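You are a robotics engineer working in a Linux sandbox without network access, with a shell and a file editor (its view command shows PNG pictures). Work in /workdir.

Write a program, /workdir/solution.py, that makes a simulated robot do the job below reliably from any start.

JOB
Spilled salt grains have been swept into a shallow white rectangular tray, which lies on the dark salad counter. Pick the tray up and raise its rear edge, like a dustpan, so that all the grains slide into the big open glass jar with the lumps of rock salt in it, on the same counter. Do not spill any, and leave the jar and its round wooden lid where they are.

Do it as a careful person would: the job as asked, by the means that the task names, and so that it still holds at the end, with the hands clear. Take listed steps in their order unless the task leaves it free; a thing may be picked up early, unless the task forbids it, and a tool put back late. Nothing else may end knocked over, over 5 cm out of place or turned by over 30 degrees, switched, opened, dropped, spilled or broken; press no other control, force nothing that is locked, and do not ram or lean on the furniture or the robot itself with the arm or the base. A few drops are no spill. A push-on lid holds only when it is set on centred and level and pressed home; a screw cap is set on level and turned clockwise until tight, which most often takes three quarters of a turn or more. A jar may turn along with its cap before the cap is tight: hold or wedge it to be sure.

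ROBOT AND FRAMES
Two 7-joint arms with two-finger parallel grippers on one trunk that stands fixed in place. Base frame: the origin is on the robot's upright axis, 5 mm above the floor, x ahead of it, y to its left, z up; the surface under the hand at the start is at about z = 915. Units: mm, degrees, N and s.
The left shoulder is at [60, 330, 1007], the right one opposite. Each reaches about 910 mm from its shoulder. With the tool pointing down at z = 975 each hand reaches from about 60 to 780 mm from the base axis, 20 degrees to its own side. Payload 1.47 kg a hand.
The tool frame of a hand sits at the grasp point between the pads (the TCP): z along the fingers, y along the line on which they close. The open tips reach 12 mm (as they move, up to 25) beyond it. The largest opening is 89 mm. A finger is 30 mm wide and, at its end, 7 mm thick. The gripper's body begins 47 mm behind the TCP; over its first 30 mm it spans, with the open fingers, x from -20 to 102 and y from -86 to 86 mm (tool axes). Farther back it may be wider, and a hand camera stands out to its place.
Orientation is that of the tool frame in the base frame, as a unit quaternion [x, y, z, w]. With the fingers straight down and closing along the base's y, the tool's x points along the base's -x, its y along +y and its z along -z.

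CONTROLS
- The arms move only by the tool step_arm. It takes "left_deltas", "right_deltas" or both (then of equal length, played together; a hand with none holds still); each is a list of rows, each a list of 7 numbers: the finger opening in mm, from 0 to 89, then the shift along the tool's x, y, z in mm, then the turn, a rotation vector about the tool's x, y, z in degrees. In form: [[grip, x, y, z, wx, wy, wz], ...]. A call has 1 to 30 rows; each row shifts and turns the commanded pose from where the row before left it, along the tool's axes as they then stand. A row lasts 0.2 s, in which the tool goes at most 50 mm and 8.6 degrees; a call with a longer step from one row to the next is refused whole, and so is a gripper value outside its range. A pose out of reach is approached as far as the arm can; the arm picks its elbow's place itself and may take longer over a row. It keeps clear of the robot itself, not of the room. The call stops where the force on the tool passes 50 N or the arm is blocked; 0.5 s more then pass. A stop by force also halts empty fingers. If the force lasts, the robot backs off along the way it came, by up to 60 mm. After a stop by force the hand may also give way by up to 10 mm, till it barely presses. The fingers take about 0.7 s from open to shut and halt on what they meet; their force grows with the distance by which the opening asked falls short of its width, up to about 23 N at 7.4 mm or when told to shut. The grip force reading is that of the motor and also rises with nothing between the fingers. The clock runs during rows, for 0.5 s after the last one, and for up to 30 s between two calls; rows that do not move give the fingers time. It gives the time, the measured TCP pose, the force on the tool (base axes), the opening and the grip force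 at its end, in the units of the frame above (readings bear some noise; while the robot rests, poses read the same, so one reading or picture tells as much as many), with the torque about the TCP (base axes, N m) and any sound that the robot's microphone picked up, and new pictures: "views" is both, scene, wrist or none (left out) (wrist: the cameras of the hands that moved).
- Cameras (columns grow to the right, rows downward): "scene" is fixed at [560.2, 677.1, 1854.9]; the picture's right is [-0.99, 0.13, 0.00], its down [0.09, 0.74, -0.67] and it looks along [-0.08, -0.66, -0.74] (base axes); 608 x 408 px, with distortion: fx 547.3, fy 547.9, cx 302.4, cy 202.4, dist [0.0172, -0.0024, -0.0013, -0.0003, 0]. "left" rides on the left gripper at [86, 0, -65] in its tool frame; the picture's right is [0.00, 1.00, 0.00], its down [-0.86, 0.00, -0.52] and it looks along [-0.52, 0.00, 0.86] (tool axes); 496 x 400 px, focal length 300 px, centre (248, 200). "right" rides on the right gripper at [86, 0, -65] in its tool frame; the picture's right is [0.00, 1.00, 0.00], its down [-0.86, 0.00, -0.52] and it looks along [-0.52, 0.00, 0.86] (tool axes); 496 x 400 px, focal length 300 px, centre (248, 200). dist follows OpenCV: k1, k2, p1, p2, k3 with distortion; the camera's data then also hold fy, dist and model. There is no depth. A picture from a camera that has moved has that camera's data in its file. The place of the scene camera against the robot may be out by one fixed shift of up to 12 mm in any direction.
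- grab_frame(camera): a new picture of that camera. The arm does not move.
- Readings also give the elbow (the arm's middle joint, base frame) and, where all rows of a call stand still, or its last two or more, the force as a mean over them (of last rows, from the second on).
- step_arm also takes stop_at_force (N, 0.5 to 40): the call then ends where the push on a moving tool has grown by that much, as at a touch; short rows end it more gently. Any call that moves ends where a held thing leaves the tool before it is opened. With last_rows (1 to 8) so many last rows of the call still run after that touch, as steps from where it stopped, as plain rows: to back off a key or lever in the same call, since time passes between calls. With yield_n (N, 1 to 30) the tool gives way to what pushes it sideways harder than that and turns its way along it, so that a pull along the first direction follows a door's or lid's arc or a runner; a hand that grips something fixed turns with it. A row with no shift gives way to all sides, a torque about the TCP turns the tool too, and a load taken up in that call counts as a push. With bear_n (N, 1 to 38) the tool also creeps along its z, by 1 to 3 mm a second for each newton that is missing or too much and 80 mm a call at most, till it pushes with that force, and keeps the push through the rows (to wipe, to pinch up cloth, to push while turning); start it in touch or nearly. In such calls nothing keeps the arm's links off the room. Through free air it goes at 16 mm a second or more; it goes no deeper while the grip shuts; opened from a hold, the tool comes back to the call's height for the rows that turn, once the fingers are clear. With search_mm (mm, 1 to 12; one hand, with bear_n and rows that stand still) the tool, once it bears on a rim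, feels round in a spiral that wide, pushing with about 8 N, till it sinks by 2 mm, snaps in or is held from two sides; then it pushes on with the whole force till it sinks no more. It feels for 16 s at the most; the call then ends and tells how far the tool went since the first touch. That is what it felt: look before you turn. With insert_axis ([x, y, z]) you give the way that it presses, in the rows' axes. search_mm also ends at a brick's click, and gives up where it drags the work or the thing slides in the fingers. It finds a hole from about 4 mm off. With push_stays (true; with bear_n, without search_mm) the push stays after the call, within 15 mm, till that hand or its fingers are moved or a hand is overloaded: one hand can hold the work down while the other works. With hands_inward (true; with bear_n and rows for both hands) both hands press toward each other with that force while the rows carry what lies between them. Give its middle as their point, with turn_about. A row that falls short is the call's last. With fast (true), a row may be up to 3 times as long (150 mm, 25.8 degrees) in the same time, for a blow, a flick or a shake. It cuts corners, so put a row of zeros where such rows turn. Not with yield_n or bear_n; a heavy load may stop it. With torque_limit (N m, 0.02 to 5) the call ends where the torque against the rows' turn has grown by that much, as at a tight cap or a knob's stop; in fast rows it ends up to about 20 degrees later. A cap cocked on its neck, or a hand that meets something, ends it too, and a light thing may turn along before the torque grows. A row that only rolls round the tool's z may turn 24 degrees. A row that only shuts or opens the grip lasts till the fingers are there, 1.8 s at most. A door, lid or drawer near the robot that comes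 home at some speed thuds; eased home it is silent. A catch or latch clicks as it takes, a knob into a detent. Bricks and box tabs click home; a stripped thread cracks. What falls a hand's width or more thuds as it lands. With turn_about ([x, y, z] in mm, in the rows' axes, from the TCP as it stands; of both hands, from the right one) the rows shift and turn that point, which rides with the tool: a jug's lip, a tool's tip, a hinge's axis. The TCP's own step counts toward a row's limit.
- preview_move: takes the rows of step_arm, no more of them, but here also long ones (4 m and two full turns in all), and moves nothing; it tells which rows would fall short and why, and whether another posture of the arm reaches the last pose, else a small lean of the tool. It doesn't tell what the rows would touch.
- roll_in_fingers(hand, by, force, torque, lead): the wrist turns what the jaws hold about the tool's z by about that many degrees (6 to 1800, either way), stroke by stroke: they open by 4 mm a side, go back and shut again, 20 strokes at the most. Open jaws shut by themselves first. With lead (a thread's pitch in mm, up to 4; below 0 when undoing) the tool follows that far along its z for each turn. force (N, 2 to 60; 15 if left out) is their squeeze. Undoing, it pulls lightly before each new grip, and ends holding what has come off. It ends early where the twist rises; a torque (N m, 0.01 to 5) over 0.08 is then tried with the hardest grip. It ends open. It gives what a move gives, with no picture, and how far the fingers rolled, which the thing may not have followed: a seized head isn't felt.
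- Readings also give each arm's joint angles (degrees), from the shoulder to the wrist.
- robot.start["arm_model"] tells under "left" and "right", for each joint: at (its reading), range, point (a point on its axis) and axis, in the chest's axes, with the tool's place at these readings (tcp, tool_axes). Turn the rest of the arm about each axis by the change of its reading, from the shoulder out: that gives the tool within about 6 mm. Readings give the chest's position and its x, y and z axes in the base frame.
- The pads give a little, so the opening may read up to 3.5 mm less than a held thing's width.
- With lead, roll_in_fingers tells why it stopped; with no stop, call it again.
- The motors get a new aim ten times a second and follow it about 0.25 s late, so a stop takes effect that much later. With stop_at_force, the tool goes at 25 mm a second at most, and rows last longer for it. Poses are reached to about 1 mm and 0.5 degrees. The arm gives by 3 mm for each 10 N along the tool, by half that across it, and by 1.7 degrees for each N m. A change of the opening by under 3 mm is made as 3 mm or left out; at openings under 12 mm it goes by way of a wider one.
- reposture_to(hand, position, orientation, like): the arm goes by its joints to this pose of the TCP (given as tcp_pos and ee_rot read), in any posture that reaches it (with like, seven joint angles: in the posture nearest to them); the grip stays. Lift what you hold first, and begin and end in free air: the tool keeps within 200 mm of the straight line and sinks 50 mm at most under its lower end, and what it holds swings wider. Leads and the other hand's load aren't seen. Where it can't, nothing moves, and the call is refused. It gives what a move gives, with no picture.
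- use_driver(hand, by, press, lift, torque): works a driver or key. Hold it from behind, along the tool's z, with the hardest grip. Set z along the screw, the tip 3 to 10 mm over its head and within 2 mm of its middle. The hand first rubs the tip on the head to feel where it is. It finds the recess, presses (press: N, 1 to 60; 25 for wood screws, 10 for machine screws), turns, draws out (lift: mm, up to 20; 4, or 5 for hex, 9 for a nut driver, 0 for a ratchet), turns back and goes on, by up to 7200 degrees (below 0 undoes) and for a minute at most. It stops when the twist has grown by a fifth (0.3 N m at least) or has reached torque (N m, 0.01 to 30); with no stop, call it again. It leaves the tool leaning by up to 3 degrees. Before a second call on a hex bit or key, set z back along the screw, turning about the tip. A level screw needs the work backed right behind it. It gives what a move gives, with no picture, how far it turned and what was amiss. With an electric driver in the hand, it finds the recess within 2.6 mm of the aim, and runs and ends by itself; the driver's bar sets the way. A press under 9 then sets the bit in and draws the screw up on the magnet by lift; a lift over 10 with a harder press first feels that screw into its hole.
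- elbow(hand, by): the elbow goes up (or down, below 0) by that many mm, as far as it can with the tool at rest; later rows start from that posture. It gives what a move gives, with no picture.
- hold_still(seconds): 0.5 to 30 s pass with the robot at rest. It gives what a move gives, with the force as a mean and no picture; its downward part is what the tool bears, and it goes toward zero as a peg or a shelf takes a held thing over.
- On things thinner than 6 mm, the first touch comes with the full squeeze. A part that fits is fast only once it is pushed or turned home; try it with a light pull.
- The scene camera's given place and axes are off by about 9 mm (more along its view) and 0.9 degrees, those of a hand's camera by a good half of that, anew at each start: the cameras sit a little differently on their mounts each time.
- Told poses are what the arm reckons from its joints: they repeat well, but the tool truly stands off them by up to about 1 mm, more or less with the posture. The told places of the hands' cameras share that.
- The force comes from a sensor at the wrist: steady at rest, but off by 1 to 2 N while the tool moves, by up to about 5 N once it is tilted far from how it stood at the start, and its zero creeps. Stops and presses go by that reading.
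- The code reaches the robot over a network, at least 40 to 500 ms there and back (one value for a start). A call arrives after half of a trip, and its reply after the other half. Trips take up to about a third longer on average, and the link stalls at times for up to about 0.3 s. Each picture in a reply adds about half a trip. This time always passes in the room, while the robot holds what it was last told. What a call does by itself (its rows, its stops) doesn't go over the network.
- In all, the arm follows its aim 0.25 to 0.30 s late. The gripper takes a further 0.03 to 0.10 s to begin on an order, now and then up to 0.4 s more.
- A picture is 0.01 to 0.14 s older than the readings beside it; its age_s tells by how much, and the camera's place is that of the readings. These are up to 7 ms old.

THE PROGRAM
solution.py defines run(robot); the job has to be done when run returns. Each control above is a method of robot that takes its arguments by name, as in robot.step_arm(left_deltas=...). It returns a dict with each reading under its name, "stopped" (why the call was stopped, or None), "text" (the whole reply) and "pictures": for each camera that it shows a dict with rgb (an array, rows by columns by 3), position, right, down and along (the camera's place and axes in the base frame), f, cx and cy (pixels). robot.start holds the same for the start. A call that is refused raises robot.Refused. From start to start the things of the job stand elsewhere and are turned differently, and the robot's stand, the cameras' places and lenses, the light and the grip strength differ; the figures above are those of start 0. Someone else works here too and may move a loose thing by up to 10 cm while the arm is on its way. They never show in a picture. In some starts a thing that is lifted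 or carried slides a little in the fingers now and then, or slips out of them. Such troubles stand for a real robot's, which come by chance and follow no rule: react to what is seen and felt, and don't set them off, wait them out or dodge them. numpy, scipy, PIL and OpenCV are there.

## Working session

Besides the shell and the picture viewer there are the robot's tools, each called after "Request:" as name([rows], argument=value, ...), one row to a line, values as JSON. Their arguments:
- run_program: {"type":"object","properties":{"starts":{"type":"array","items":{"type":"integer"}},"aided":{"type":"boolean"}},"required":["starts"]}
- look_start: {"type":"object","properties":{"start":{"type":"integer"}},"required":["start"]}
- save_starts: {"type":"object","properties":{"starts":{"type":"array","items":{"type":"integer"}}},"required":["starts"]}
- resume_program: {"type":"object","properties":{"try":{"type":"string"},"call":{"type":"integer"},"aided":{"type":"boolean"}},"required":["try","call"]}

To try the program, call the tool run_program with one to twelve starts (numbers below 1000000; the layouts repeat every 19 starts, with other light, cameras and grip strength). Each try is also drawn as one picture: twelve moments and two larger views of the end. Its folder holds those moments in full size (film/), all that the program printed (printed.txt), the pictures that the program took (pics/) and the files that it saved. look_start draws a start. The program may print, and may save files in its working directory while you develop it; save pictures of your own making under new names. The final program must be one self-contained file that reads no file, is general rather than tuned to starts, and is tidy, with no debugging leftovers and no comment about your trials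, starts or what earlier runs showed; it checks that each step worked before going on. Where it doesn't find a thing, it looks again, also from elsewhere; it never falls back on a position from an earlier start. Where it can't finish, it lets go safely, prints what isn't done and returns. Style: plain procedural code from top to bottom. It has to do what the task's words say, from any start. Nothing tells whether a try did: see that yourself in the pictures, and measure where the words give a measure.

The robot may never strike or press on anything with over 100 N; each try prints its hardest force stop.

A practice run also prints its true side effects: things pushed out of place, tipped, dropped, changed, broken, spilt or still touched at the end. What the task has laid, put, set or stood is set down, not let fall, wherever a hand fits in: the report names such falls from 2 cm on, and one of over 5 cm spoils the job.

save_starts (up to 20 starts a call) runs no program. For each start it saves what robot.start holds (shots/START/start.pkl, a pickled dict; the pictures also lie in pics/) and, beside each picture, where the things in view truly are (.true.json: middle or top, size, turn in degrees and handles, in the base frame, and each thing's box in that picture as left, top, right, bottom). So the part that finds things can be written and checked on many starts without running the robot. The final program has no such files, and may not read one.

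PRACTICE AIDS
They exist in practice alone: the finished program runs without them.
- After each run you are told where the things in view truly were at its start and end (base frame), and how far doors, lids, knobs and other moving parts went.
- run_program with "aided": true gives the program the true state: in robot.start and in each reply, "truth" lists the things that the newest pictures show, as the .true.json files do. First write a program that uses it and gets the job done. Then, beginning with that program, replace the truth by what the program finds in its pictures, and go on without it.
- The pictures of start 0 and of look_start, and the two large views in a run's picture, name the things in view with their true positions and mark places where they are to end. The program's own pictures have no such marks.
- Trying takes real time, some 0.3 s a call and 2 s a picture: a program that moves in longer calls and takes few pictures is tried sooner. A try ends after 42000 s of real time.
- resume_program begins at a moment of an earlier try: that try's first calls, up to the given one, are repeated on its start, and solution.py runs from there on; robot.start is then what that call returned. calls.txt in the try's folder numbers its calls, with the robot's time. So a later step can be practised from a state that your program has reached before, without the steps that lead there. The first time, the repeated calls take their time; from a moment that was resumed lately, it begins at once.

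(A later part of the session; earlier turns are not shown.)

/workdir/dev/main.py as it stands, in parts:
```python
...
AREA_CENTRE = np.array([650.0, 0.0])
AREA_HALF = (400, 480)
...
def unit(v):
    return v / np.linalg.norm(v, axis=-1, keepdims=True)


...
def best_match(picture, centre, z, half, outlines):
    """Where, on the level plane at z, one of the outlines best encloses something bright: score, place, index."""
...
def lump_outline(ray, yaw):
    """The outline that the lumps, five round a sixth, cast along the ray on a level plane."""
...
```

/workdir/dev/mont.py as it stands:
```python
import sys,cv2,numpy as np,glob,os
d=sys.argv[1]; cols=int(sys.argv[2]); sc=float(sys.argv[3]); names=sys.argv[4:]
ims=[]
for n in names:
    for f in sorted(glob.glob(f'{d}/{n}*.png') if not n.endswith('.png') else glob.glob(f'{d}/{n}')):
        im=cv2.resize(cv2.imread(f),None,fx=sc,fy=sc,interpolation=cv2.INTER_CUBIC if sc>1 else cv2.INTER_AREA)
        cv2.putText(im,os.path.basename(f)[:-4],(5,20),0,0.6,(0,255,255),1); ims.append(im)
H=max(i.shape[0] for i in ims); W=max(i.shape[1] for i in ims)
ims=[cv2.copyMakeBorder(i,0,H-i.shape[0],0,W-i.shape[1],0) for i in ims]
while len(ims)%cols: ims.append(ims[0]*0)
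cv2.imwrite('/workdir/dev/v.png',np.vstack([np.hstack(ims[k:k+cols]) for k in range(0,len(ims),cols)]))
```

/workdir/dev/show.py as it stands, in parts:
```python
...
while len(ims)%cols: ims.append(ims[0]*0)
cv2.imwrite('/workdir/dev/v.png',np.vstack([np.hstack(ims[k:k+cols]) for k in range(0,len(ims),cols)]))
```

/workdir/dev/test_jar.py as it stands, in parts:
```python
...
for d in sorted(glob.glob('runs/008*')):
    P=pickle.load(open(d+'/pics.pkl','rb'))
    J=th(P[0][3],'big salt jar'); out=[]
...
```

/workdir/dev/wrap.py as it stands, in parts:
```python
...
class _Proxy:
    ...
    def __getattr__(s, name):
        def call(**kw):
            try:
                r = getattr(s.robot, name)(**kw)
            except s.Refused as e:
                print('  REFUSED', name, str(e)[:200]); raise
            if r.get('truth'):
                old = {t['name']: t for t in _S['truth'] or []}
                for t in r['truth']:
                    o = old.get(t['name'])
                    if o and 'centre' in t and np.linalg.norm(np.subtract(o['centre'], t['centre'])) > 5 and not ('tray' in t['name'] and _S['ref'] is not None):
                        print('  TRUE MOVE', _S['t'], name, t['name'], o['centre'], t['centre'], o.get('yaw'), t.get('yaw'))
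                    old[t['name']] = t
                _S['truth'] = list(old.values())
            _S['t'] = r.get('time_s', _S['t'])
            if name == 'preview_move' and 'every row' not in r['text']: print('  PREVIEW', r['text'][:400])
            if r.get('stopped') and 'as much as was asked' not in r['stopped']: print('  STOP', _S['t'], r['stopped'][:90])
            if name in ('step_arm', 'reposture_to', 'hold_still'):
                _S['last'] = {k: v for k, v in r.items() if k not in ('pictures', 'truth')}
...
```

Request:
run_program(starts=[24,28,34,20], aided=true)

```text
start 24: the program ran to its end; ended at 111 s after 65 calls; force stops 0; side effects: salt jar was pushed out of place; picture: runs/009_start24/film.png
truly, at the start (base frame, mm): shallow salad tray middle [761.0, 356.0, 934.0], turned 174.0 degrees; big salt jar middle [413.0, 114.0, 1008.0], turned -18.0 degrees; wooden jar lid middle [546.0, -333.0, 941.0], turned 96.0 degrees; rock salt lump middle [383.0, 157.0, 953.0], turned 82.0 degrees; rock salt lump middle [363.0, 98.0, 953.0], turned 132.0 degrees; rock salt lump middle [413.0, 113.0, 953.0], turned -128.0 degrees; rock salt lump middle [445.0, 156.0, 953.0], turned 32.0 degrees
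truly, at the end (base frame, mm): shallow salad tray middle [751.0, 364.0, 934.0], turned -177.0 degrees; big salt jar middle [491.0, 190.0, 1008.0], turned 8.0 degrees; rock salt lump middle [546.0, 206.0, 953.0], turned -4.0 degrees; rock salt lump middle [503.0, 247.0, 953.0], turned 57.0 degrees; rock salt lump middle [499.0, 199.0, 953.0], turned -93.0 degrees; rock salt lump middle [527.0, 152.0, 953.0], turned -139.0 degrees; rock salt lump middle [450.0, 225.0, 953.0], turned 109.0 degrees; rock salt lump middle [459.0, 165.0, 953.0], turned 158.0 degrees
mp [459.0, 165.0, 953.0] [546.0, 206.0, 953.0] 158.0 -4.0
  TRUE MOVE 106.8 step_arm rock salt lump [546.0, 206.0, 953.0] [503.0, 247.0, 953.0] -4.0 57.0
  TRUE MOVE 106.8 step_arm rock salt lump [503.0, 247.0, 953.0] [527.0, 152.0, 953.0] 57.0 -139.0
  TRUE MOVE 106.8 step_arm rock salt lump [527.0, 152.0, 953.0] [499.0, 199.0, 953.0] -139.0 -93.0
  TRUE MOVE 106.8 step_arm rock salt lump [499.0, 199.0, 953.0] [450.0, 225.0, 953.0] -93.0 109.0
  TRUE MOVE 106.8 step_arm rock salt lump [450.0, 225.0, 953.0] [459.0, 165.0, 953.0] 109.0 158.0
  TRUE MOVE 108.2 reposture_to rock salt lump [459.0, 165.0, 953.0] [546.0, 206.0, 953.0] 158.0 -4.0
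  TRUE MOVE 108.2 reposture_to rock salt lump [546.0, 206.0, 953.0] [503.0, 247.0, 953.0] -4.0 57.0
  TRUE MOVE 108.2 reposture_to rock salt lump [503.0, 247.0, 953.0] [527.0, 152.0, 953.0] 57.0 -139.0
  TRUE MOVE 108.2 reposture_to rock salt lump [527.0, 152.0, 953.0] [499.0, 199.0, 953.0] -139.0 -93.0
  TRUE MOVE 108.2 reposture_to rock salt lump [499.0, 199.0, 953.0] [450.0, 225.0, 953.0] -93.0 109.0
  TRUE MOVE 108.2 reposture_to rock salt lump [450.0, 225.0, 953.0] [459.0, 165.0, 953.0] 109.0 158.0
  TRUE MOVE 109.3 reposture_to rock salt lump [459.0, 165.0, 953.0] [546.0, 206.0, 953.0] 158.0 -4.0
  TRUE MOVE 109.3 reposture_to rock salt lump [546.0, 206.0, 953.0] [503.0, 247.0, 953.0] -4.0 57.0
  TRUE MOVE 109.3 reposture_to rock salt lump [503.0, 247.0, 953.0] [499.0, 199.0, 953.0] 57.0 -93.0
  TRUE MOVE 109.3 reposture_to rock salt lump [499.0, 199.0, 953.0] [527.0, 152.0, 953.0] -93.0 -139.0
  TRUE MOVE 109.3 reposture_to rock salt lump [527.0, 152.0, 953.0] [450.0, 225.0, 953.0] -139.0 109.0
  TRUE MOVE 109.3 reposture_to rock salt lump [450.0, 225.0, 953.0] [459.0, 165.0, 953.0] 109.0 158.0
  TRUE MOVE 110.9 grab_frame rock salt lump [459.0, 165.0, 953.0] [546.0, 206.0, 953.0] 158.0 -4.0
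  TRUE MOVE 110.9 grab_frame rock salt lump [546.0, 206.0, 953.0] [503.0, 247.0, 953.0] -4.0 57.0
  TRUE MOVE 110.9 grab_frame rock salt lump [503.0, 247.0, 953.0] [499.0, 199.0, 953.0] 57.0 -93.0
  TRUE MOVE 110.9 grab_frame rock salt lump [499.0, 199.0, 953.0] [527.0, 152.0, 953.0] -93.0 -139.0
  TRUE MOVE 110.9 grab_frame rock salt lump [527.0, 152.0, 953.0] [450.0, 225.0, 953.0] -139.0 109.0
  TRUE MOVE 110.9 grab_frame rock salt lump [450.0, 225.0, 953.0] [459.0, 165.0, 953.0] 109.0 158.0
seek find_tray left [0.7 0.2] yaw -0.6 scale 1.002 t 110.9
grains 3
The grains are in the jar, and the empty tray lies on the counter.

start 28: the program ran to its end; ended at 180 s after 114 calls; force stops 0; side effects: none; picture: runs/009_start28/film.png
truly, at the start (base frame, mm): shallow salad tray middle [508.0, -219.0, 940.0], turned 103.0 degrees; big salt jar middle [876.0, -233.0, 1013.0], turned 59.0 degrees; iced tea dispenser clasp middle [552.0, 655.0, 1261.0], turned to 0.0 degrees (shut 0.0, open 100.0); iced tea dispenser tap middle [481.0, 647.0, 1041.0], turned to 0.0 degrees (shut 0.0, open 90.0)
truly, at the end (base frame, mm): shallow salad tray middle [498.0, -192.0, 940.0], turned 105.0 degrees; big salt jar middle [876.0, -233.0, 1013.0], turned 59.0 degrees; iced tea dispenser clasp middle [552.0, 655.0, 1261.0], turned to 0.0 degrees (shut 0.0, open 100.0); iced tea dispenser lid middle [628.0, 664.0, 1273.0], turned to -0.0 degrees (shut 0.0, open 125.0); iced tea dispenser tap middle [481.0, 647.0, 1041.0], turned to 0.0 degrees (shut 0.0, open 90.0); rock salt lump middle [827.0, -253.0, 959.0], turned 159.0 degrees
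truly, parts that move: iced tea dispenser clasp turns from 0 (shut) to 100 (open) degrees: 0 at the start, 0 to 0 on the way, 0 at the end; iced tea dispenser tap turns from 0 (shut) to 90 (open) degrees: 0 at the start, 0 to 0 on the way, 0 at the end; iced tea dispenser lid turns from 0 (shut) to 125 (open) degrees: -0 at the start, -0 to -0 on the way, -0 at the end
t lump [842.0, -193.0, 959.0] [827.0, -253.0, 959.0] 109.0 159.0
  TRUE MOVE 150.5 hold_still rock salt lump [827.0, -253.0, 959.0] [876.0, -234.0, 959.0] 159.0 -51.0
  TRUE MOVE 150.5 hold_still rock salt lump [876.0, -234.0, 959.0] [903.0, -188.0, 959.0] -51.0 59.0
  TRUE MOVE 150.5 hold_still rock salt lump [903.0, -188.0, 959.0] [879.0, -286.0, 959.0] 59.0 -152.0
  TRUE MOVE 150.5 hold_still rock salt lump [879.0, -286.0, 959.0] [926.0, -246.0, 959.0] -152.0 -101.0
  TRUE MOVE 152.6 step_arm rock salt lump [926.0, -246.0, 959.0] [827.0, -253.0, 959.0] -101.0 159.0
  TRUE MOVE 152.6 step_arm rock salt lump [827.0, -253.0, 959.0] [842.0, -193.0, 959.0] 159.0 109.0
  TRUE MOVE 152.6 step_arm rock salt lump [842.0, -193.0, 959.0] [876.0, -234.0, 959.0] 109.0 -51.0
  TRUE MOVE 152.6 step_arm rock salt lump [876.0, -234.0, 959.0] [879.0, -286.0, 959.0] -51.0 -152.0
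  TRUE MOVE 152.6 step_arm rock salt lump [879.0, -286.0, 959.0] [903.0, -188.0, 959.0] -152.0 59.0
  TRUE MOVE 152.6 step_arm rock salt lump [903.0, -188.0, 959.0] [926.0, -246.0, 959.0] 59.0 -101.0
  slide t 159.3 [-11.  -0.   2.] tilt 5 6 h 269 w 2.8
  TRUE MOVE 159.3 step_arm rock salt lump [926.0, -246.0, 959.0] [827.0, -253.0, 959.0] -101.0 159.0
  TRUE MOVE 159.3 step_arm rock salt lump [827.0, -253.0, 959.0] [842.0, -193.0, 959.0] 159.0 109.0
  slide t 163.5 [-14.  -1.   3.] tilt 9 1 h 59 w 3.1
  TRUE MOVE 163.5 step_arm rock salt lump [842.0, -193.0, 959.0] [827.0, -253.0, 959.0] 109.0 159.0
  TRUE MOVE 163.5 step_arm rock salt lump [827.0, -253.0, 959.0] [842.0, -193.0, 959.0] 159.0 109.0
  slide t 167.3 [-5. -1. -1.] tilt 1 1 h 34 w 2.8
down [0.3 0.2 2.6] t 167.3
  TRUE MOVE 167.3 step_arm rock salt lump [842.0, -193.0, 959.0] [827.0, -253.0, 959.0] 109.0 159.0
  TRUE MOVE 167.3 step_arm rock salt lump [827.0, -253.0, 959.0] [842.0, -193.0, 959.0] 159.0 109.0
  TRUE MOVE 168.7 step_arm rock salt lump [842.0, -193.0, 959.0] [827.0, -253.0, 959.0] 109.0 159.0
  TRUE MOVE 168.7 step_arm rock salt lump [827.0, -253.0, 959.0] [842.0, -193.0, 959.0] 159.0 109.0
  TRUE MOVE 169.7 step_arm rock salt lump [842.0, -193.0, 959.0] [827.0, -253.0, 959.0] 109.0 159.0
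  TRUE MOVE 169.7 step_arm rock salt lump [827.0, -253.0, 959.0] [842.0, -193.0, 959.0] 159.0 109.0
  TRUE MOVE 176.1 reposture_to rock salt lump [842.0, -193.0, 959.0] [827.0, -253.0, 959.0] 109.0 159.0
seek find_tray right [0.4 0.3] yaw 0.2 scale 1.002 t 179.8
grains 0
The grains are in the jar, and the empty tray lies on the counter.

start 34: the program ran to its end; ended at 198 s after 95 calls; force stops 0; side effects: none; picture: runs/009_start34/film.png
truly, at the start (base frame, mm): shallow salad tray middle [562.0, 12.0, 939.0], turned 3.0 degrees; big salt jar middle [877.0, -41.0, 1012.0], turned 115.0 degrees
truly, at the end (base frame, mm): shallow salad tray middle [561.0, 11.0, 939.0], turned 4.0 degrees; big salt jar middle [877.0, -41.0, 1012.0], turned 115.0 degrees; rock salt lump middle [824.0, -47.0, 958.0], turned 165.0 degrees; rock salt lump middle [854.0, 7.0, 958.0], turned 115.0 degrees; rock salt lump middle [878.0, -41.0, 958.0], turned 5.0 degrees; rock salt lump middle [866.0, -93.0, 958.0], turned -145.0 degrees
8.0] 165.0 5.0
  TRUE MOVE 187.7 step_arm rock salt lump [878.0, -41.0, 958.0] [915.0, -6.0, 958.0] 5.0 -45.0
  TRUE MOVE 187.7 step_arm rock salt lump [915.0, -6.0, 958.0] [866.0, -93.0, 958.0] -45.0 -145.0
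  TRUE MOVE 187.7 step_arm rock salt lump [866.0, -93.0, 958.0] [922.0, -67.0, 958.0] -145.0 -95.0
  TRUE MOVE 189.0 step_arm rock salt lump [922.0, -67.0, 958.0] [854.0, 7.0, 958.0] -95.0 115.0
  TRUE MOVE 189.0 step_arm rock salt lump [854.0, 7.0, 958.0] [824.0, -47.0, 958.0] 115.0 165.0
  TRUE MOVE 189.0 step_arm rock salt lump [824.0, -47.0, 958.0] [878.0, -41.0, 958.0] 165.0 5.0
  TRUE MOVE 189.0 step_arm rock salt lump [878.0, -41.0, 958.0] [915.0, -6.0, 958.0] 5.0 -45.0
  TRUE MOVE 189.0 step_arm rock salt lump [915.0, -6.0, 958.0] [866.0, -93.0, 958.0] -45.0 -145.0
  TRUE MOVE 192.1 step_arm rock salt lump [866.0, -93.0, 958.0] [854.0, 7.0, 958.0] -145.0 115.0
  TRUE MOVE 192.1 step_arm rock salt lump [854.0, 7.0, 958.0] [824.0, -47.0, 958.0] 115.0 165.0
  TRUE MOVE 192.1 step_arm rock salt lump [824.0, -47.0, 958.0] [878.0, -41.0, 958.0] 165.0 5.0
  TRUE MOVE 192.1 step_arm rock salt lump [878.0, -41.0, 958.0] [915.0, -6.0, 958.0] 5.0 -45.0
  TRUE MOVE 193.7 reposture_to rock salt lump [915.0, -6.0, 958.0] [854.0, 7.0, 958.0] -45.0 115.0
  TRUE MOVE 193.7 reposture_to rock salt lump [854.0, 7.0, 958.0] [824.0, -47.0, 958.0] 115.0 165.0
  TRUE MOVE 193.7 reposture_to rock salt lump [824.0, -47.0, 958.0] [878.0, -41.0, 958.0] 165.0 5.0
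  TRUE MOVE 193.7 reposture_to rock salt lump [878.0, -41.0, 958.0] [915.0, -6.0, 958.0] 5.0 -45.0
  TRUE MOVE 195.0 reposture_to rock salt lump [915.0, -6.0, 958.0] [824.0, -47.0, 958.0] -45.0 165.0
  TRUE MOVE 195.0 reposture_to rock salt lump [824.0, -47.0, 958.0] [854.0, 7.0, 958.0] 165.0 115.0
  TRUE MOVE 195.0 reposture_to rock salt lump [854.0, 7.0, 958.0] [878.0, -41.0, 958.0] 115.0 5.0
  TRUE MOVE 195.0 reposture_to rock salt lump [878.0, -41.0, 958.0] [866.0, -93.0, 958.0] 5.0 -145.0
  TRUE MOVE 197.9 grab_frame rock salt lump [866.0, -93.0, 958.0] [824.0, -47.0, 958.0] -145.0 165.0
  TRUE MOVE 197.9 grab_frame rock salt lump [824.0, -47.0, 958.0] [854.0, 7.0, 958.0] 165.0 115.0
  TRUE MOVE 197.9 grab_frame rock salt lump [854.0, 7.0, 958.0] [878.0, -41.0, 958.0] 115.0 5.0
  TRUE MOVE 197.9 grab_frame rock salt lump [878.0, -41.0, 958.0] [866.0, -93.0, 958.0] 5.0 -145.0
seek find_tray left [-1.3 -1.5] yaw 0.5 scale 1.002 t 197.9
grains 0
The grains are in the jar, and the empty tray lies on the counter.

start 20: the program ran to its end; ended at 108 s after 62 calls; force stops 0; side effects: none; picture: runs/009_start20/film.png
truly, at the start (base frame, mm): shallow salad tray middle [874.0, -22.0, 937.0], turned 98.0 degrees; big salt jar middle [431.0, 110.0, 1010.0], turned 156.0 degrees; rock salt lump middle [382.0, 132.0, 956.0], turned 156.0 degrees; rock salt lump middle [395.0, 71.0, 956.0], turned -154.0 degrees; rock salt lump middle [437.0, 162.0, 956.0], turned -4.0 degrees; rock salt lump middle [431.0, 111.0, 956.0], turned 46.0 degrees; rock salt lump middle [457.0, 64.0, 956.0], turned -104.0 degrees; rock salt lump middle [482.0, 121.0, 956.0], turned -54.0 degrees
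truly, at the end (base frame, mm): shallow salad tray middle [870.0, -20.0, 937.0], turned 99.0 degrees; big salt jar middle [431.0, 110.0, 1010.0], turned 156.0 degrees; rock salt lump middle [457.0, 64.0, 956.0], turned -104.0 degrees; rock salt lump middle [482.0, 121.0, 956.0], turned -54.0 degrees
.0] [437.0, 162.0, 956.0] -104.0 -4.0
  TRUE MOVE 70.5 step_arm rock salt lump [437.0, 162.0, 956.0] [482.0, 121.0, 956.0] -4.0 -54.0
  TRUE MOVE 77.3 step_arm rock salt lump [482.0, 121.0, 956.0] [382.0, 132.0, 956.0] -54.0 156.0
  TRUE MOVE 77.3 step_arm rock salt lump [382.0, 132.0, 956.0] [395.0, 71.0, 956.0] 156.0 -154.0
  TRUE MOVE 77.3 step_arm rock salt lump [395.0, 71.0, 956.0] [431.0, 111.0, 956.0] -154.0 46.0
  TRUE MOVE 77.3 step_arm rock salt lump [431.0, 111.0, 956.0] [437.0, 162.0, 956.0] 46.0 -4.0
  TRUE MOVE 77.3 step_arm rock salt lump [437.0, 162.0, 956.0] [457.0, 64.0, 956.0] -4.0 -104.0
  TRUE MOVE 77.3 step_arm rock salt lump [457.0, 64.0, 956.0] [482.0, 121.0, 956.0] -104.0 -54.0
  TRUE MOVE 81.4 hold_still rock salt lump [482.0, 121.0, 956.0] [382.0, 132.0, 956.0] -54.0 156.0
  TRUE MOVE 81.4 hold_still rock salt lump [382.0, 132.0, 956.0] [395.0, 71.0, 956.0] 156.0 -154.0
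  TRUE MOVE 81.4 hold_still rock salt lump [395.0, 71.0, 956.0] [431.0, 111.0, 956.0] -154.0 46.0
  TRUE MOVE 81.4 hold_still rock salt lump [431.0, 111.0, 956.0] [437.0, 162.0, 956.0] 46.0 -4.0
  TRUE MOVE 81.4 hold_still rock salt lump [437.0, 162.0, 956.0] [457.0, 64.0, 956.0] -4.0 -104.0
  TRUE MOVE 81.4 hold_still rock salt lump [457.0, 64.0, 956.0] [482.0, 121.0, 956.0] -104.0 -54.0
  TRUE MOVE 83.5 step_arm rock salt lump [482.0, 121.0, 956.0] [457.0, 64.0, 956.0] -54.0 -104.0
  TRUE MOVE 83.5 step_arm rock salt lump [457.0, 64.0, 956.0] [482.0, 121.0, 956.0] -104.0 -54.0
  TRUE MOVE 83.5 step_arm rock salt lump [482.0, 121.0, 956.0] [395.0, 71.0, 956.0] -54.0 -154.0
  TRUE MOVE 83.5 step_arm rock salt lump [395.0, 71.0, 956.0] [431.0, 111.0, 956.0] -154.0 46.0
  TRUE MOVE 83.5 step_arm rock salt lump [431.0, 111.0, 956.0] [437.0, 162.0, 956.0] 46.0 -4.0
  TRUE MOVE 83.5 step_arm rock salt lump [437.0, 162.0, 956.0] [382.0, 132.0, 956.0] -4.0 156.0
  slide t 94.8 [-9.  1.  6.] tilt 3 0 h 58 w 3.1
down [ 0.1 -0.3 11.9] t 97.5
  TRUE MOVE 106.6 reposture_to rock salt lump [382.0, 132.0, 956.0] [457.0, 64.0, 956.0] 156.0 -104.0
  TRUE MOVE 106.6 reposture_to rock salt lump [457.0, 64.0, 956.0] [482.0, 121.0, 956.0] -104.0 -54.0
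  TRUE MOVE 108.2 grab_frame rock salt lump [482.0, 121.0, 956.0] [457.0, 64.0, 956.0] -54.0 -104.0
  TRUE MOVE 108.2 grab_frame rock salt lump [457.0, 64.0, 956.0] [482.0, 121.0, 956.0] -104.0 -54.0
seek find_tray right [-1.2  2. ] yaw -0.3 scale 0.999 t 108.2
grains 0
The grains are in the jar, and the empty tray lies on the counter.
```

```bash
cd /workdir && sed -i "s/if o and 'centre' in t and np/if o and 'lump' not in t['name'] and 'centre' in t and np/" dev/wrap.py && for s in 24 28 34 20; do echo == $s; grep -v lump runs/009_start$s/printed.txt | cut -c1-200; done
```

```text
== 24
plan left 1.5 ('-x', 0, 15, 1)
plan right inf 
seek find_tray left [-0.8  0.6] yaw 0.3 scale 1.031 t 10.5
mount [ 0.1 -0.1  4.4  0.1  0.   0. ] n 5 miss 0.8 z err 0.7
seek find_tray left [-0.3  0.6] yaw 0.3 scale 1.001 t 34.3
grains 1546
seek find_jar left [-0.5 -1.5]  t 37.1
plan left 1.5 ('-y', 0, -15, 1)
  shut w 2.6 20.5
pinch [-0.   0.2 -0.2] [0.4, -0.2, -0.6] t 51.8
  slide t 53.7 [-1.  0.  3.] tilt 2 1 h 92 w 2.6
  slide t 58.4 [-4.  1. 10.] tilt 8 2 h 272 w 3.3
  slide t 63.5 [-9.  2. 19.] tilt 24 15 h 286 w 3.3
  slide t 74.6 [-8.  0. 16.] tilt 82 75 h 382 w 2.6
  slide t 85.2 [-7. -1. 14.] tilt 125 120 h 353 w 3.3
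  TRUE MOVE 87.3 step_arm big salt jar [413.0, 114.0, 1008.0] [487.0, 181.0, 1008.0] -18.0 8.0
  slide t 94.0 [-35.   5.  19.] tilt 19 6 h 277 w 5.6
  TRUE MOVE 94.0 step_arm big salt jar [487.0, 181.0, 1008.0] [491.0, 190.0, 1008.0] 8.0 8.0
  slide t 98.6 [-17.  -0.  19.] tilt 2 0 h 58 w 3.3
down [ 0.5  0.  20.4] t 100.3
seek find_tray left [0.7 0.2] yaw -0.6 scale 1.002 t 110.9
grains 3
The grains are in the jar, and the empty tray lies on the counter.
== 28
plan left inf 
plan right 2.5 ('-y', -0.5, -40, 1)
seek find_tray right [ 0.1 -3. ] yaw 0.4 scale 1.047 t 10.3
mount [-2.8  0.1  4.8  0.1 -0.   0. ] n 5 miss 0.7 z err -0.6
seek find_tray right [0.1 0.2] yaw 0.4 scale 1.002 t 35.2
grains 2573
seek find_jar right [1.5 0.5]  t 38.8
plan right 2.5 ('-y', -0.5, -40, 1)
  shut w 2.8 25.1
pinch [-1.1 -0.6  0.5] [-0.3, 0.0, -0.8] t 56.4
  STOP 58.9 stopped in row 7 (right hand): the held thing left the tool; the commanded pose is now the
  slide t 58.9 [-49.  16.  37.] tilt 0 0 h 92 w 0.0
Starting over: the tray was not carried to the jar
seek find_tray right [-0.  -0.6] yaw 0.4 scale 1.003 t 66.9
grains 2508
seek find_jar right [1.5 0.5]  t 69.5
plan right 2.5 ('-y', -0.5, -40, 1)
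  shut w 2.8 25.6
pinch [-1.2 -0.2  0.1] [-0.8, 0.3, -1.1] t 86.5
  slide t 88.7 [-47.  15.  36.] tilt 1 1 h 92 w 3.7
  STOP 89.8 stopped in row 1 (right hand): the held thing left the tool; the commanded pose is now the
  slide t 89.8 [-57.  18.  47.] tilt 0 0 h 106 w 0.0
Starting over: the tray was not carried to the jar
seek find_tray right [ 0.7 -0.2] yaw -0.4 scale 1.002 t 97.6
grains 2819
seek find_jar right [1.5 0.5]  t 100.4
plan right 2.5 ('-y', -0.5, -40, 1)
  shut w 2.8 25.4
pinch [ 0.1 -0.5 -0.1] [-0.4, 0.0, -1.2] t 117.7
  slide t 139.7 [-5. -2.  1.] tilt 72 75 h 329 w 2.8
  slide t 159.3 [-11.  -0.   2.] tilt 5 6 h 269 w 2.8
  slide t 163.5 [-14.  -1.   3.] tilt 9 1 h 59 w 3.1
  slide t 167.3 [-5. -1. -1.] tilt 1 1 h 34 w 2.8
down [0.3 0.2 2.6] t 167.3
seek find_tray right [0.4 0.3] yaw 0.2 scale 1.002 t 179.8
grains 0
The grains are in the jar, and the empty tray lies on the counter.
== 34
plan left inf 
plan right inf 
seek find_tray left [  2.  -10.1] yaw 0.5 scale 1.043 t 10.1
mount [-4.9  4.6  5.2 -0.2 -0.3  0.1] n 5 miss 1.6 z err -1.1
seek find_tray left [-1.  -1.6] yaw 0.5 scale 1.002 t 37.0
grains 2533
seek find_jar left [ 0.5 -4. ]  t 113.4
jar_in_place True []
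plan left 2.9 ('+x', 0.5, 40, -1)
jar_in_place True []
  shut w 3.0 19.2
pinch [ 0.5 -0.3 -0.1] [0.0, 0.1, 0.0] t 132.1
jar_in_place True []
jar_in_place True []
jar_in_place True ['right']
down [-0.9  0.2  0. ] t 185.1
seek find_tray left [-1.3 -1.5] yaw 0.5 scale 1.002 t 197.9
grains 0
The grains are in the jar, and the empty tray lies on the counter.
== 20
plan left 3.5 ('-x', 0.5, 28, -1)
plan right 3.4 ('+x', 0, -40, 1)
seek find_tray right [ 4.2 -5.1] yaw 0.0 scale 1.025 t 9.3
mount [-6.7  0.6  1.6 -0.  -0.3 -0.1] n 5 miss 0.9 z err 0.5
seek find_tray right [-1.2  1.2] yaw 0.1 scale 1.000 t 29.1
grains 2380
seek find_jar right [-3.5  0. ]  t 32.3
plan right 3.0 ('+x', 0, -40, 1)
plan left 3.5 ('-y', -0.5, -28, 1)
  shut w 2.8 25.5
pinch [ 0.5  0.8 -0.2] [-0.7, 0.7, 2.0] t 48.6
  slide t 55.3 [-6. -0.  5.] tilt 2 2 h 272 w 3.1
  slide t 63.8 [-9. -0.  6.] tilt 45 47 h 357 w 3.1
  slide t 70.5 [-10.  -2.   4.] tilt 73 75 h 384 w 2.8
  slide t 94.8 [-9.  1.  6.] tilt 3 0 h 58 w 3.1
down [ 0.1 -0.3 11.9] t 97.5
seek find_tray right [-1.2  2. ] yaw -0.3 scale 0.999 t 108.2
grains 0
The grains are in the jar, and the empty tray lies on the counter.
```

View /workdir/runs/009_start24/film.png

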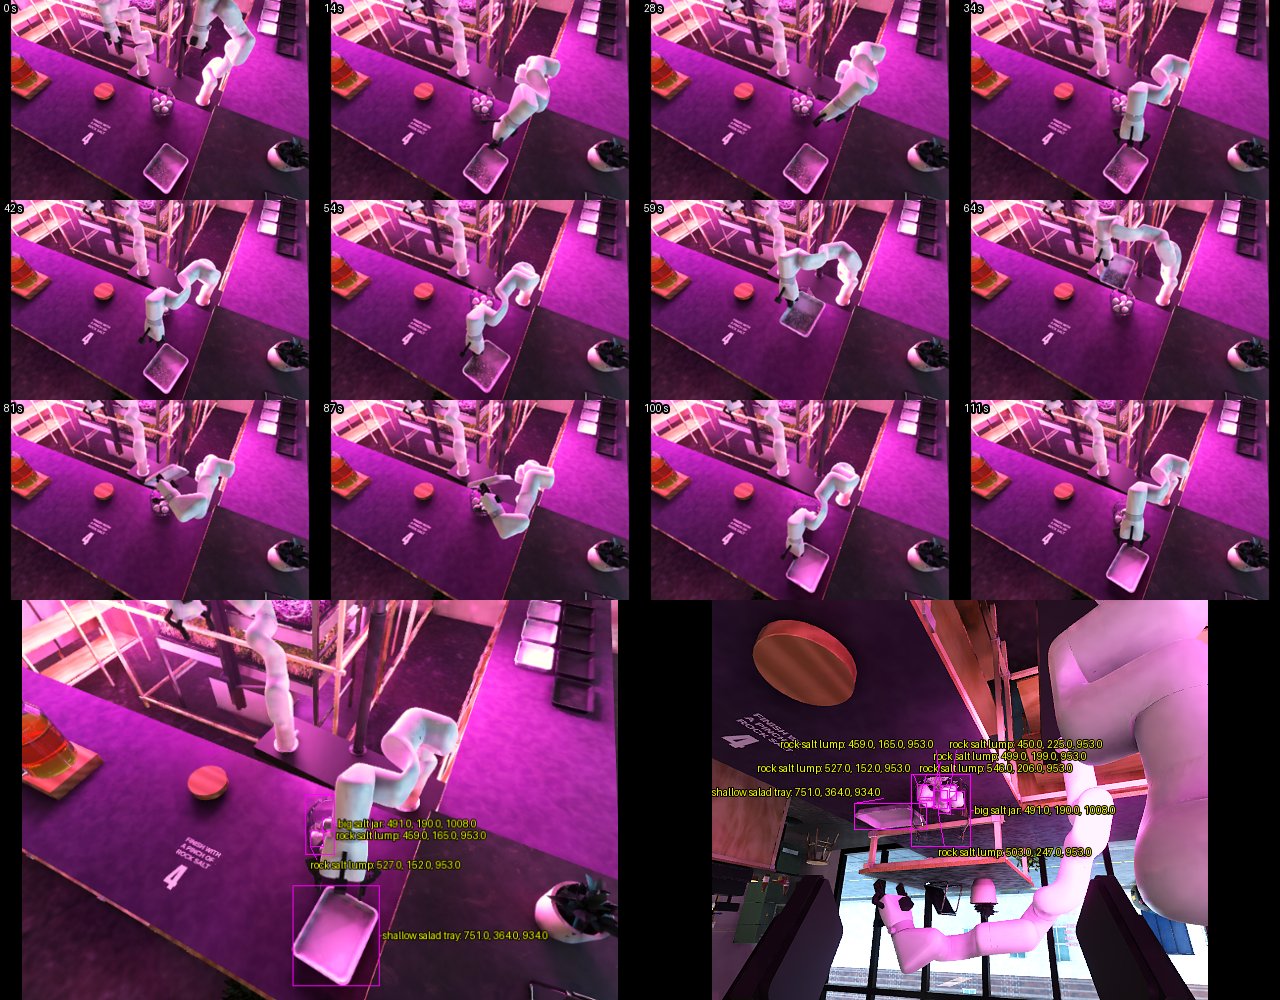

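```bash
cd /workdir && cat > dev/show2.py <<'E'
import sys,pickle,cv2,numpy as np,glob
# usage: show2.py cols scale tags dirs...
cols=int(sys.argv[1]); sc=float(sys.argv[2]); tags=sys.argv[3].split(','); ims=[]
for d in sys.argv[4:]:
    for k,(t,c,p,tr,r) in enumerate(pickle.load(open(d+'/pics.pkl','rb'))):
        if t in tags or f'{t}:{c}' in tags:
            im=cv2.resize(np.ascontiguousarray(p['rgb'][...,::-1]),None,fx=sc,fy=sc,interpolation=cv2.INTER_AREA)
            cv2.putText(im,'%s #%d %s t=%s'%(d.split('start')[-1],k,t,r['time_s']),(5,15),0,0.5,(0,255,255),1); ims.append(im)
H=max(i.shape[0] for i in ims); W=max(i.shape[1] for i in ims)
ims=[cv2.copyMakeBorder(i,0,H-i.shape[0],0,W-i.shape[1],0) for i in ims]
while len(ims)%cols: ims.append(ims[0]*0)
cv2.imwrite('/workdir/dev/v.png',np.vstack([np.hstack(ims[k:k+cols]) for k in range(0,len(ims),cols)]))
E
python3 dev/show2.py 5 0.75 shut,slid runs/009_start24 runs/009_start20 runs/009_start28
```

```text
(no output)
```

View /workdir/dev/v.png

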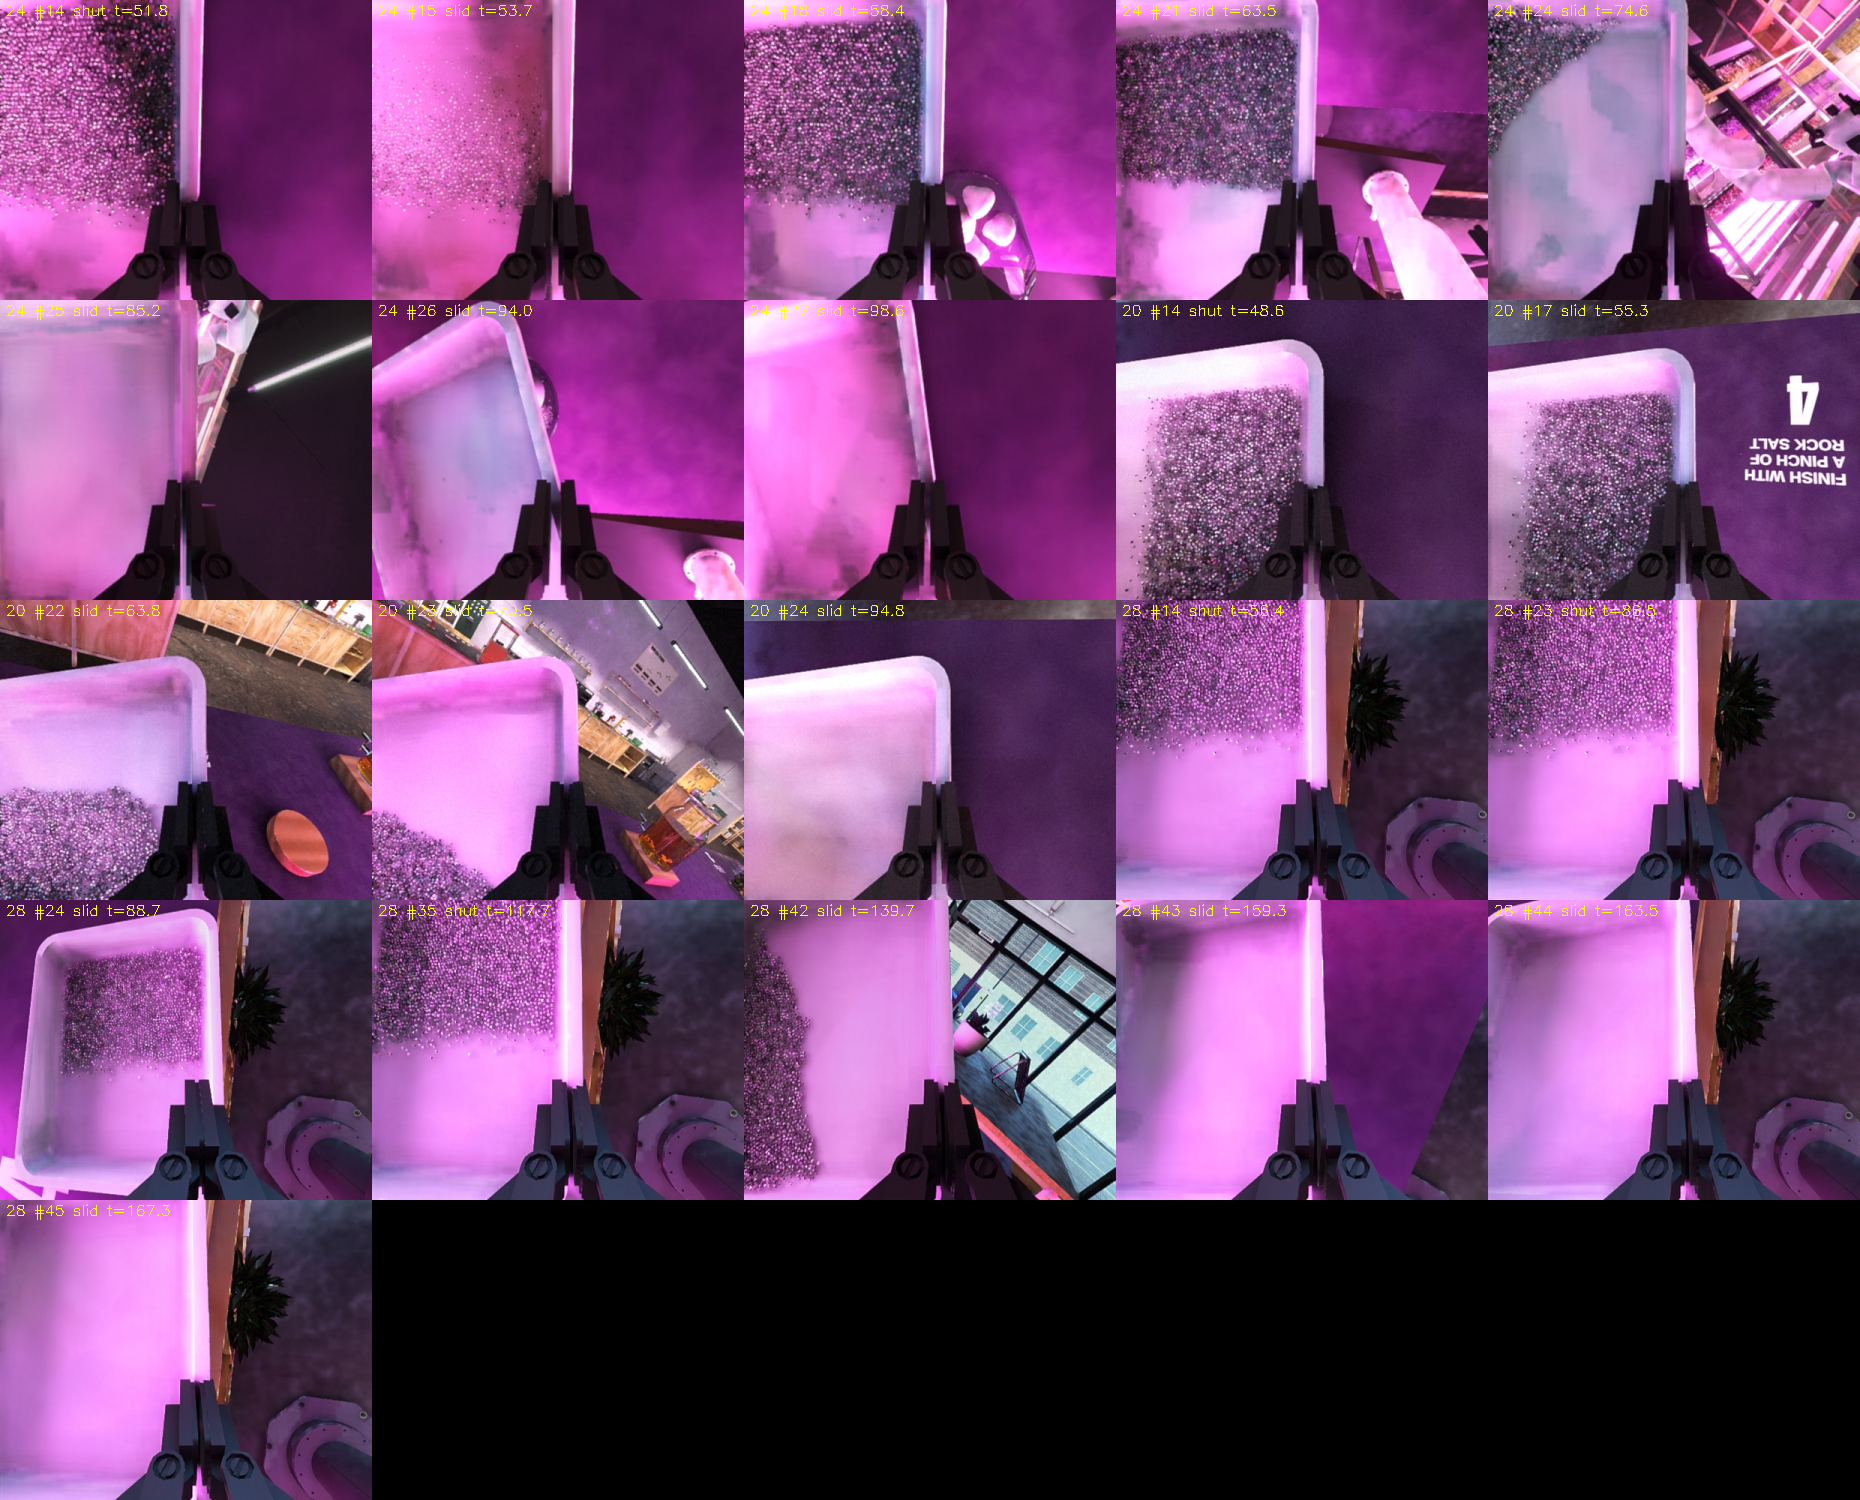

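```bash
cd /workdir && cat > dev/t3.py <<'E'
import pickle,json,glob,sys,time
exec(open('dev/main.py').read())
def load(d,n):
    f=f'{d}/pics/000_{n}'; c=json.load(open(f+'.json')); c['rgb']=cv2.imread(f+'.png')[...,::-1].copy(); 
    for k in ('position','right','down','along'): c[k]=np.array(c[k])
    return c
d='runs/009_start34'
print(json.load(open(d+'/pics/000_scene.json')).keys())
world=dict(counter=915.,yaw=0.)
for n in ('scene','left','right'):
    p=load(d,n); z=950
    ray = unit(np.append(AREA_CENTRE, z) - p['position'])
    print(n,best_match(p, AREA_CENTRE, z, AREA_HALF, [lump_outline(ray, yaw) for yaw in range(0, 72, 6)]), best_match(p, np.array([877,-41.]), z, (60,60), [lump_outline(ray, yaw) for yaw in range(0, 72, 6)]))
E
python3 dev/t3.py; python3 dev/mont.py runs/009_start34/pics 3 1 000_
```

```text
dict_keys(['position', 'right', 'down', 'along', 'f', 'cx', 'cy', 'fy', 'dist', 'model', 'age_s'])
scene (0.28500378131866455, array([882.5, -47.5]), 2) (0.2835972309112549, array([882. , -48.5]), 2)
left (0.42516693472862244, array([900., -40.]), 2) (0.42207348346710205, array([899.5, -38.5]), 2)
right (0.4384293556213379, array([892.5, -30. ]), 1) (0.4342416524887085, array([892. , -28.5]), 1)
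```

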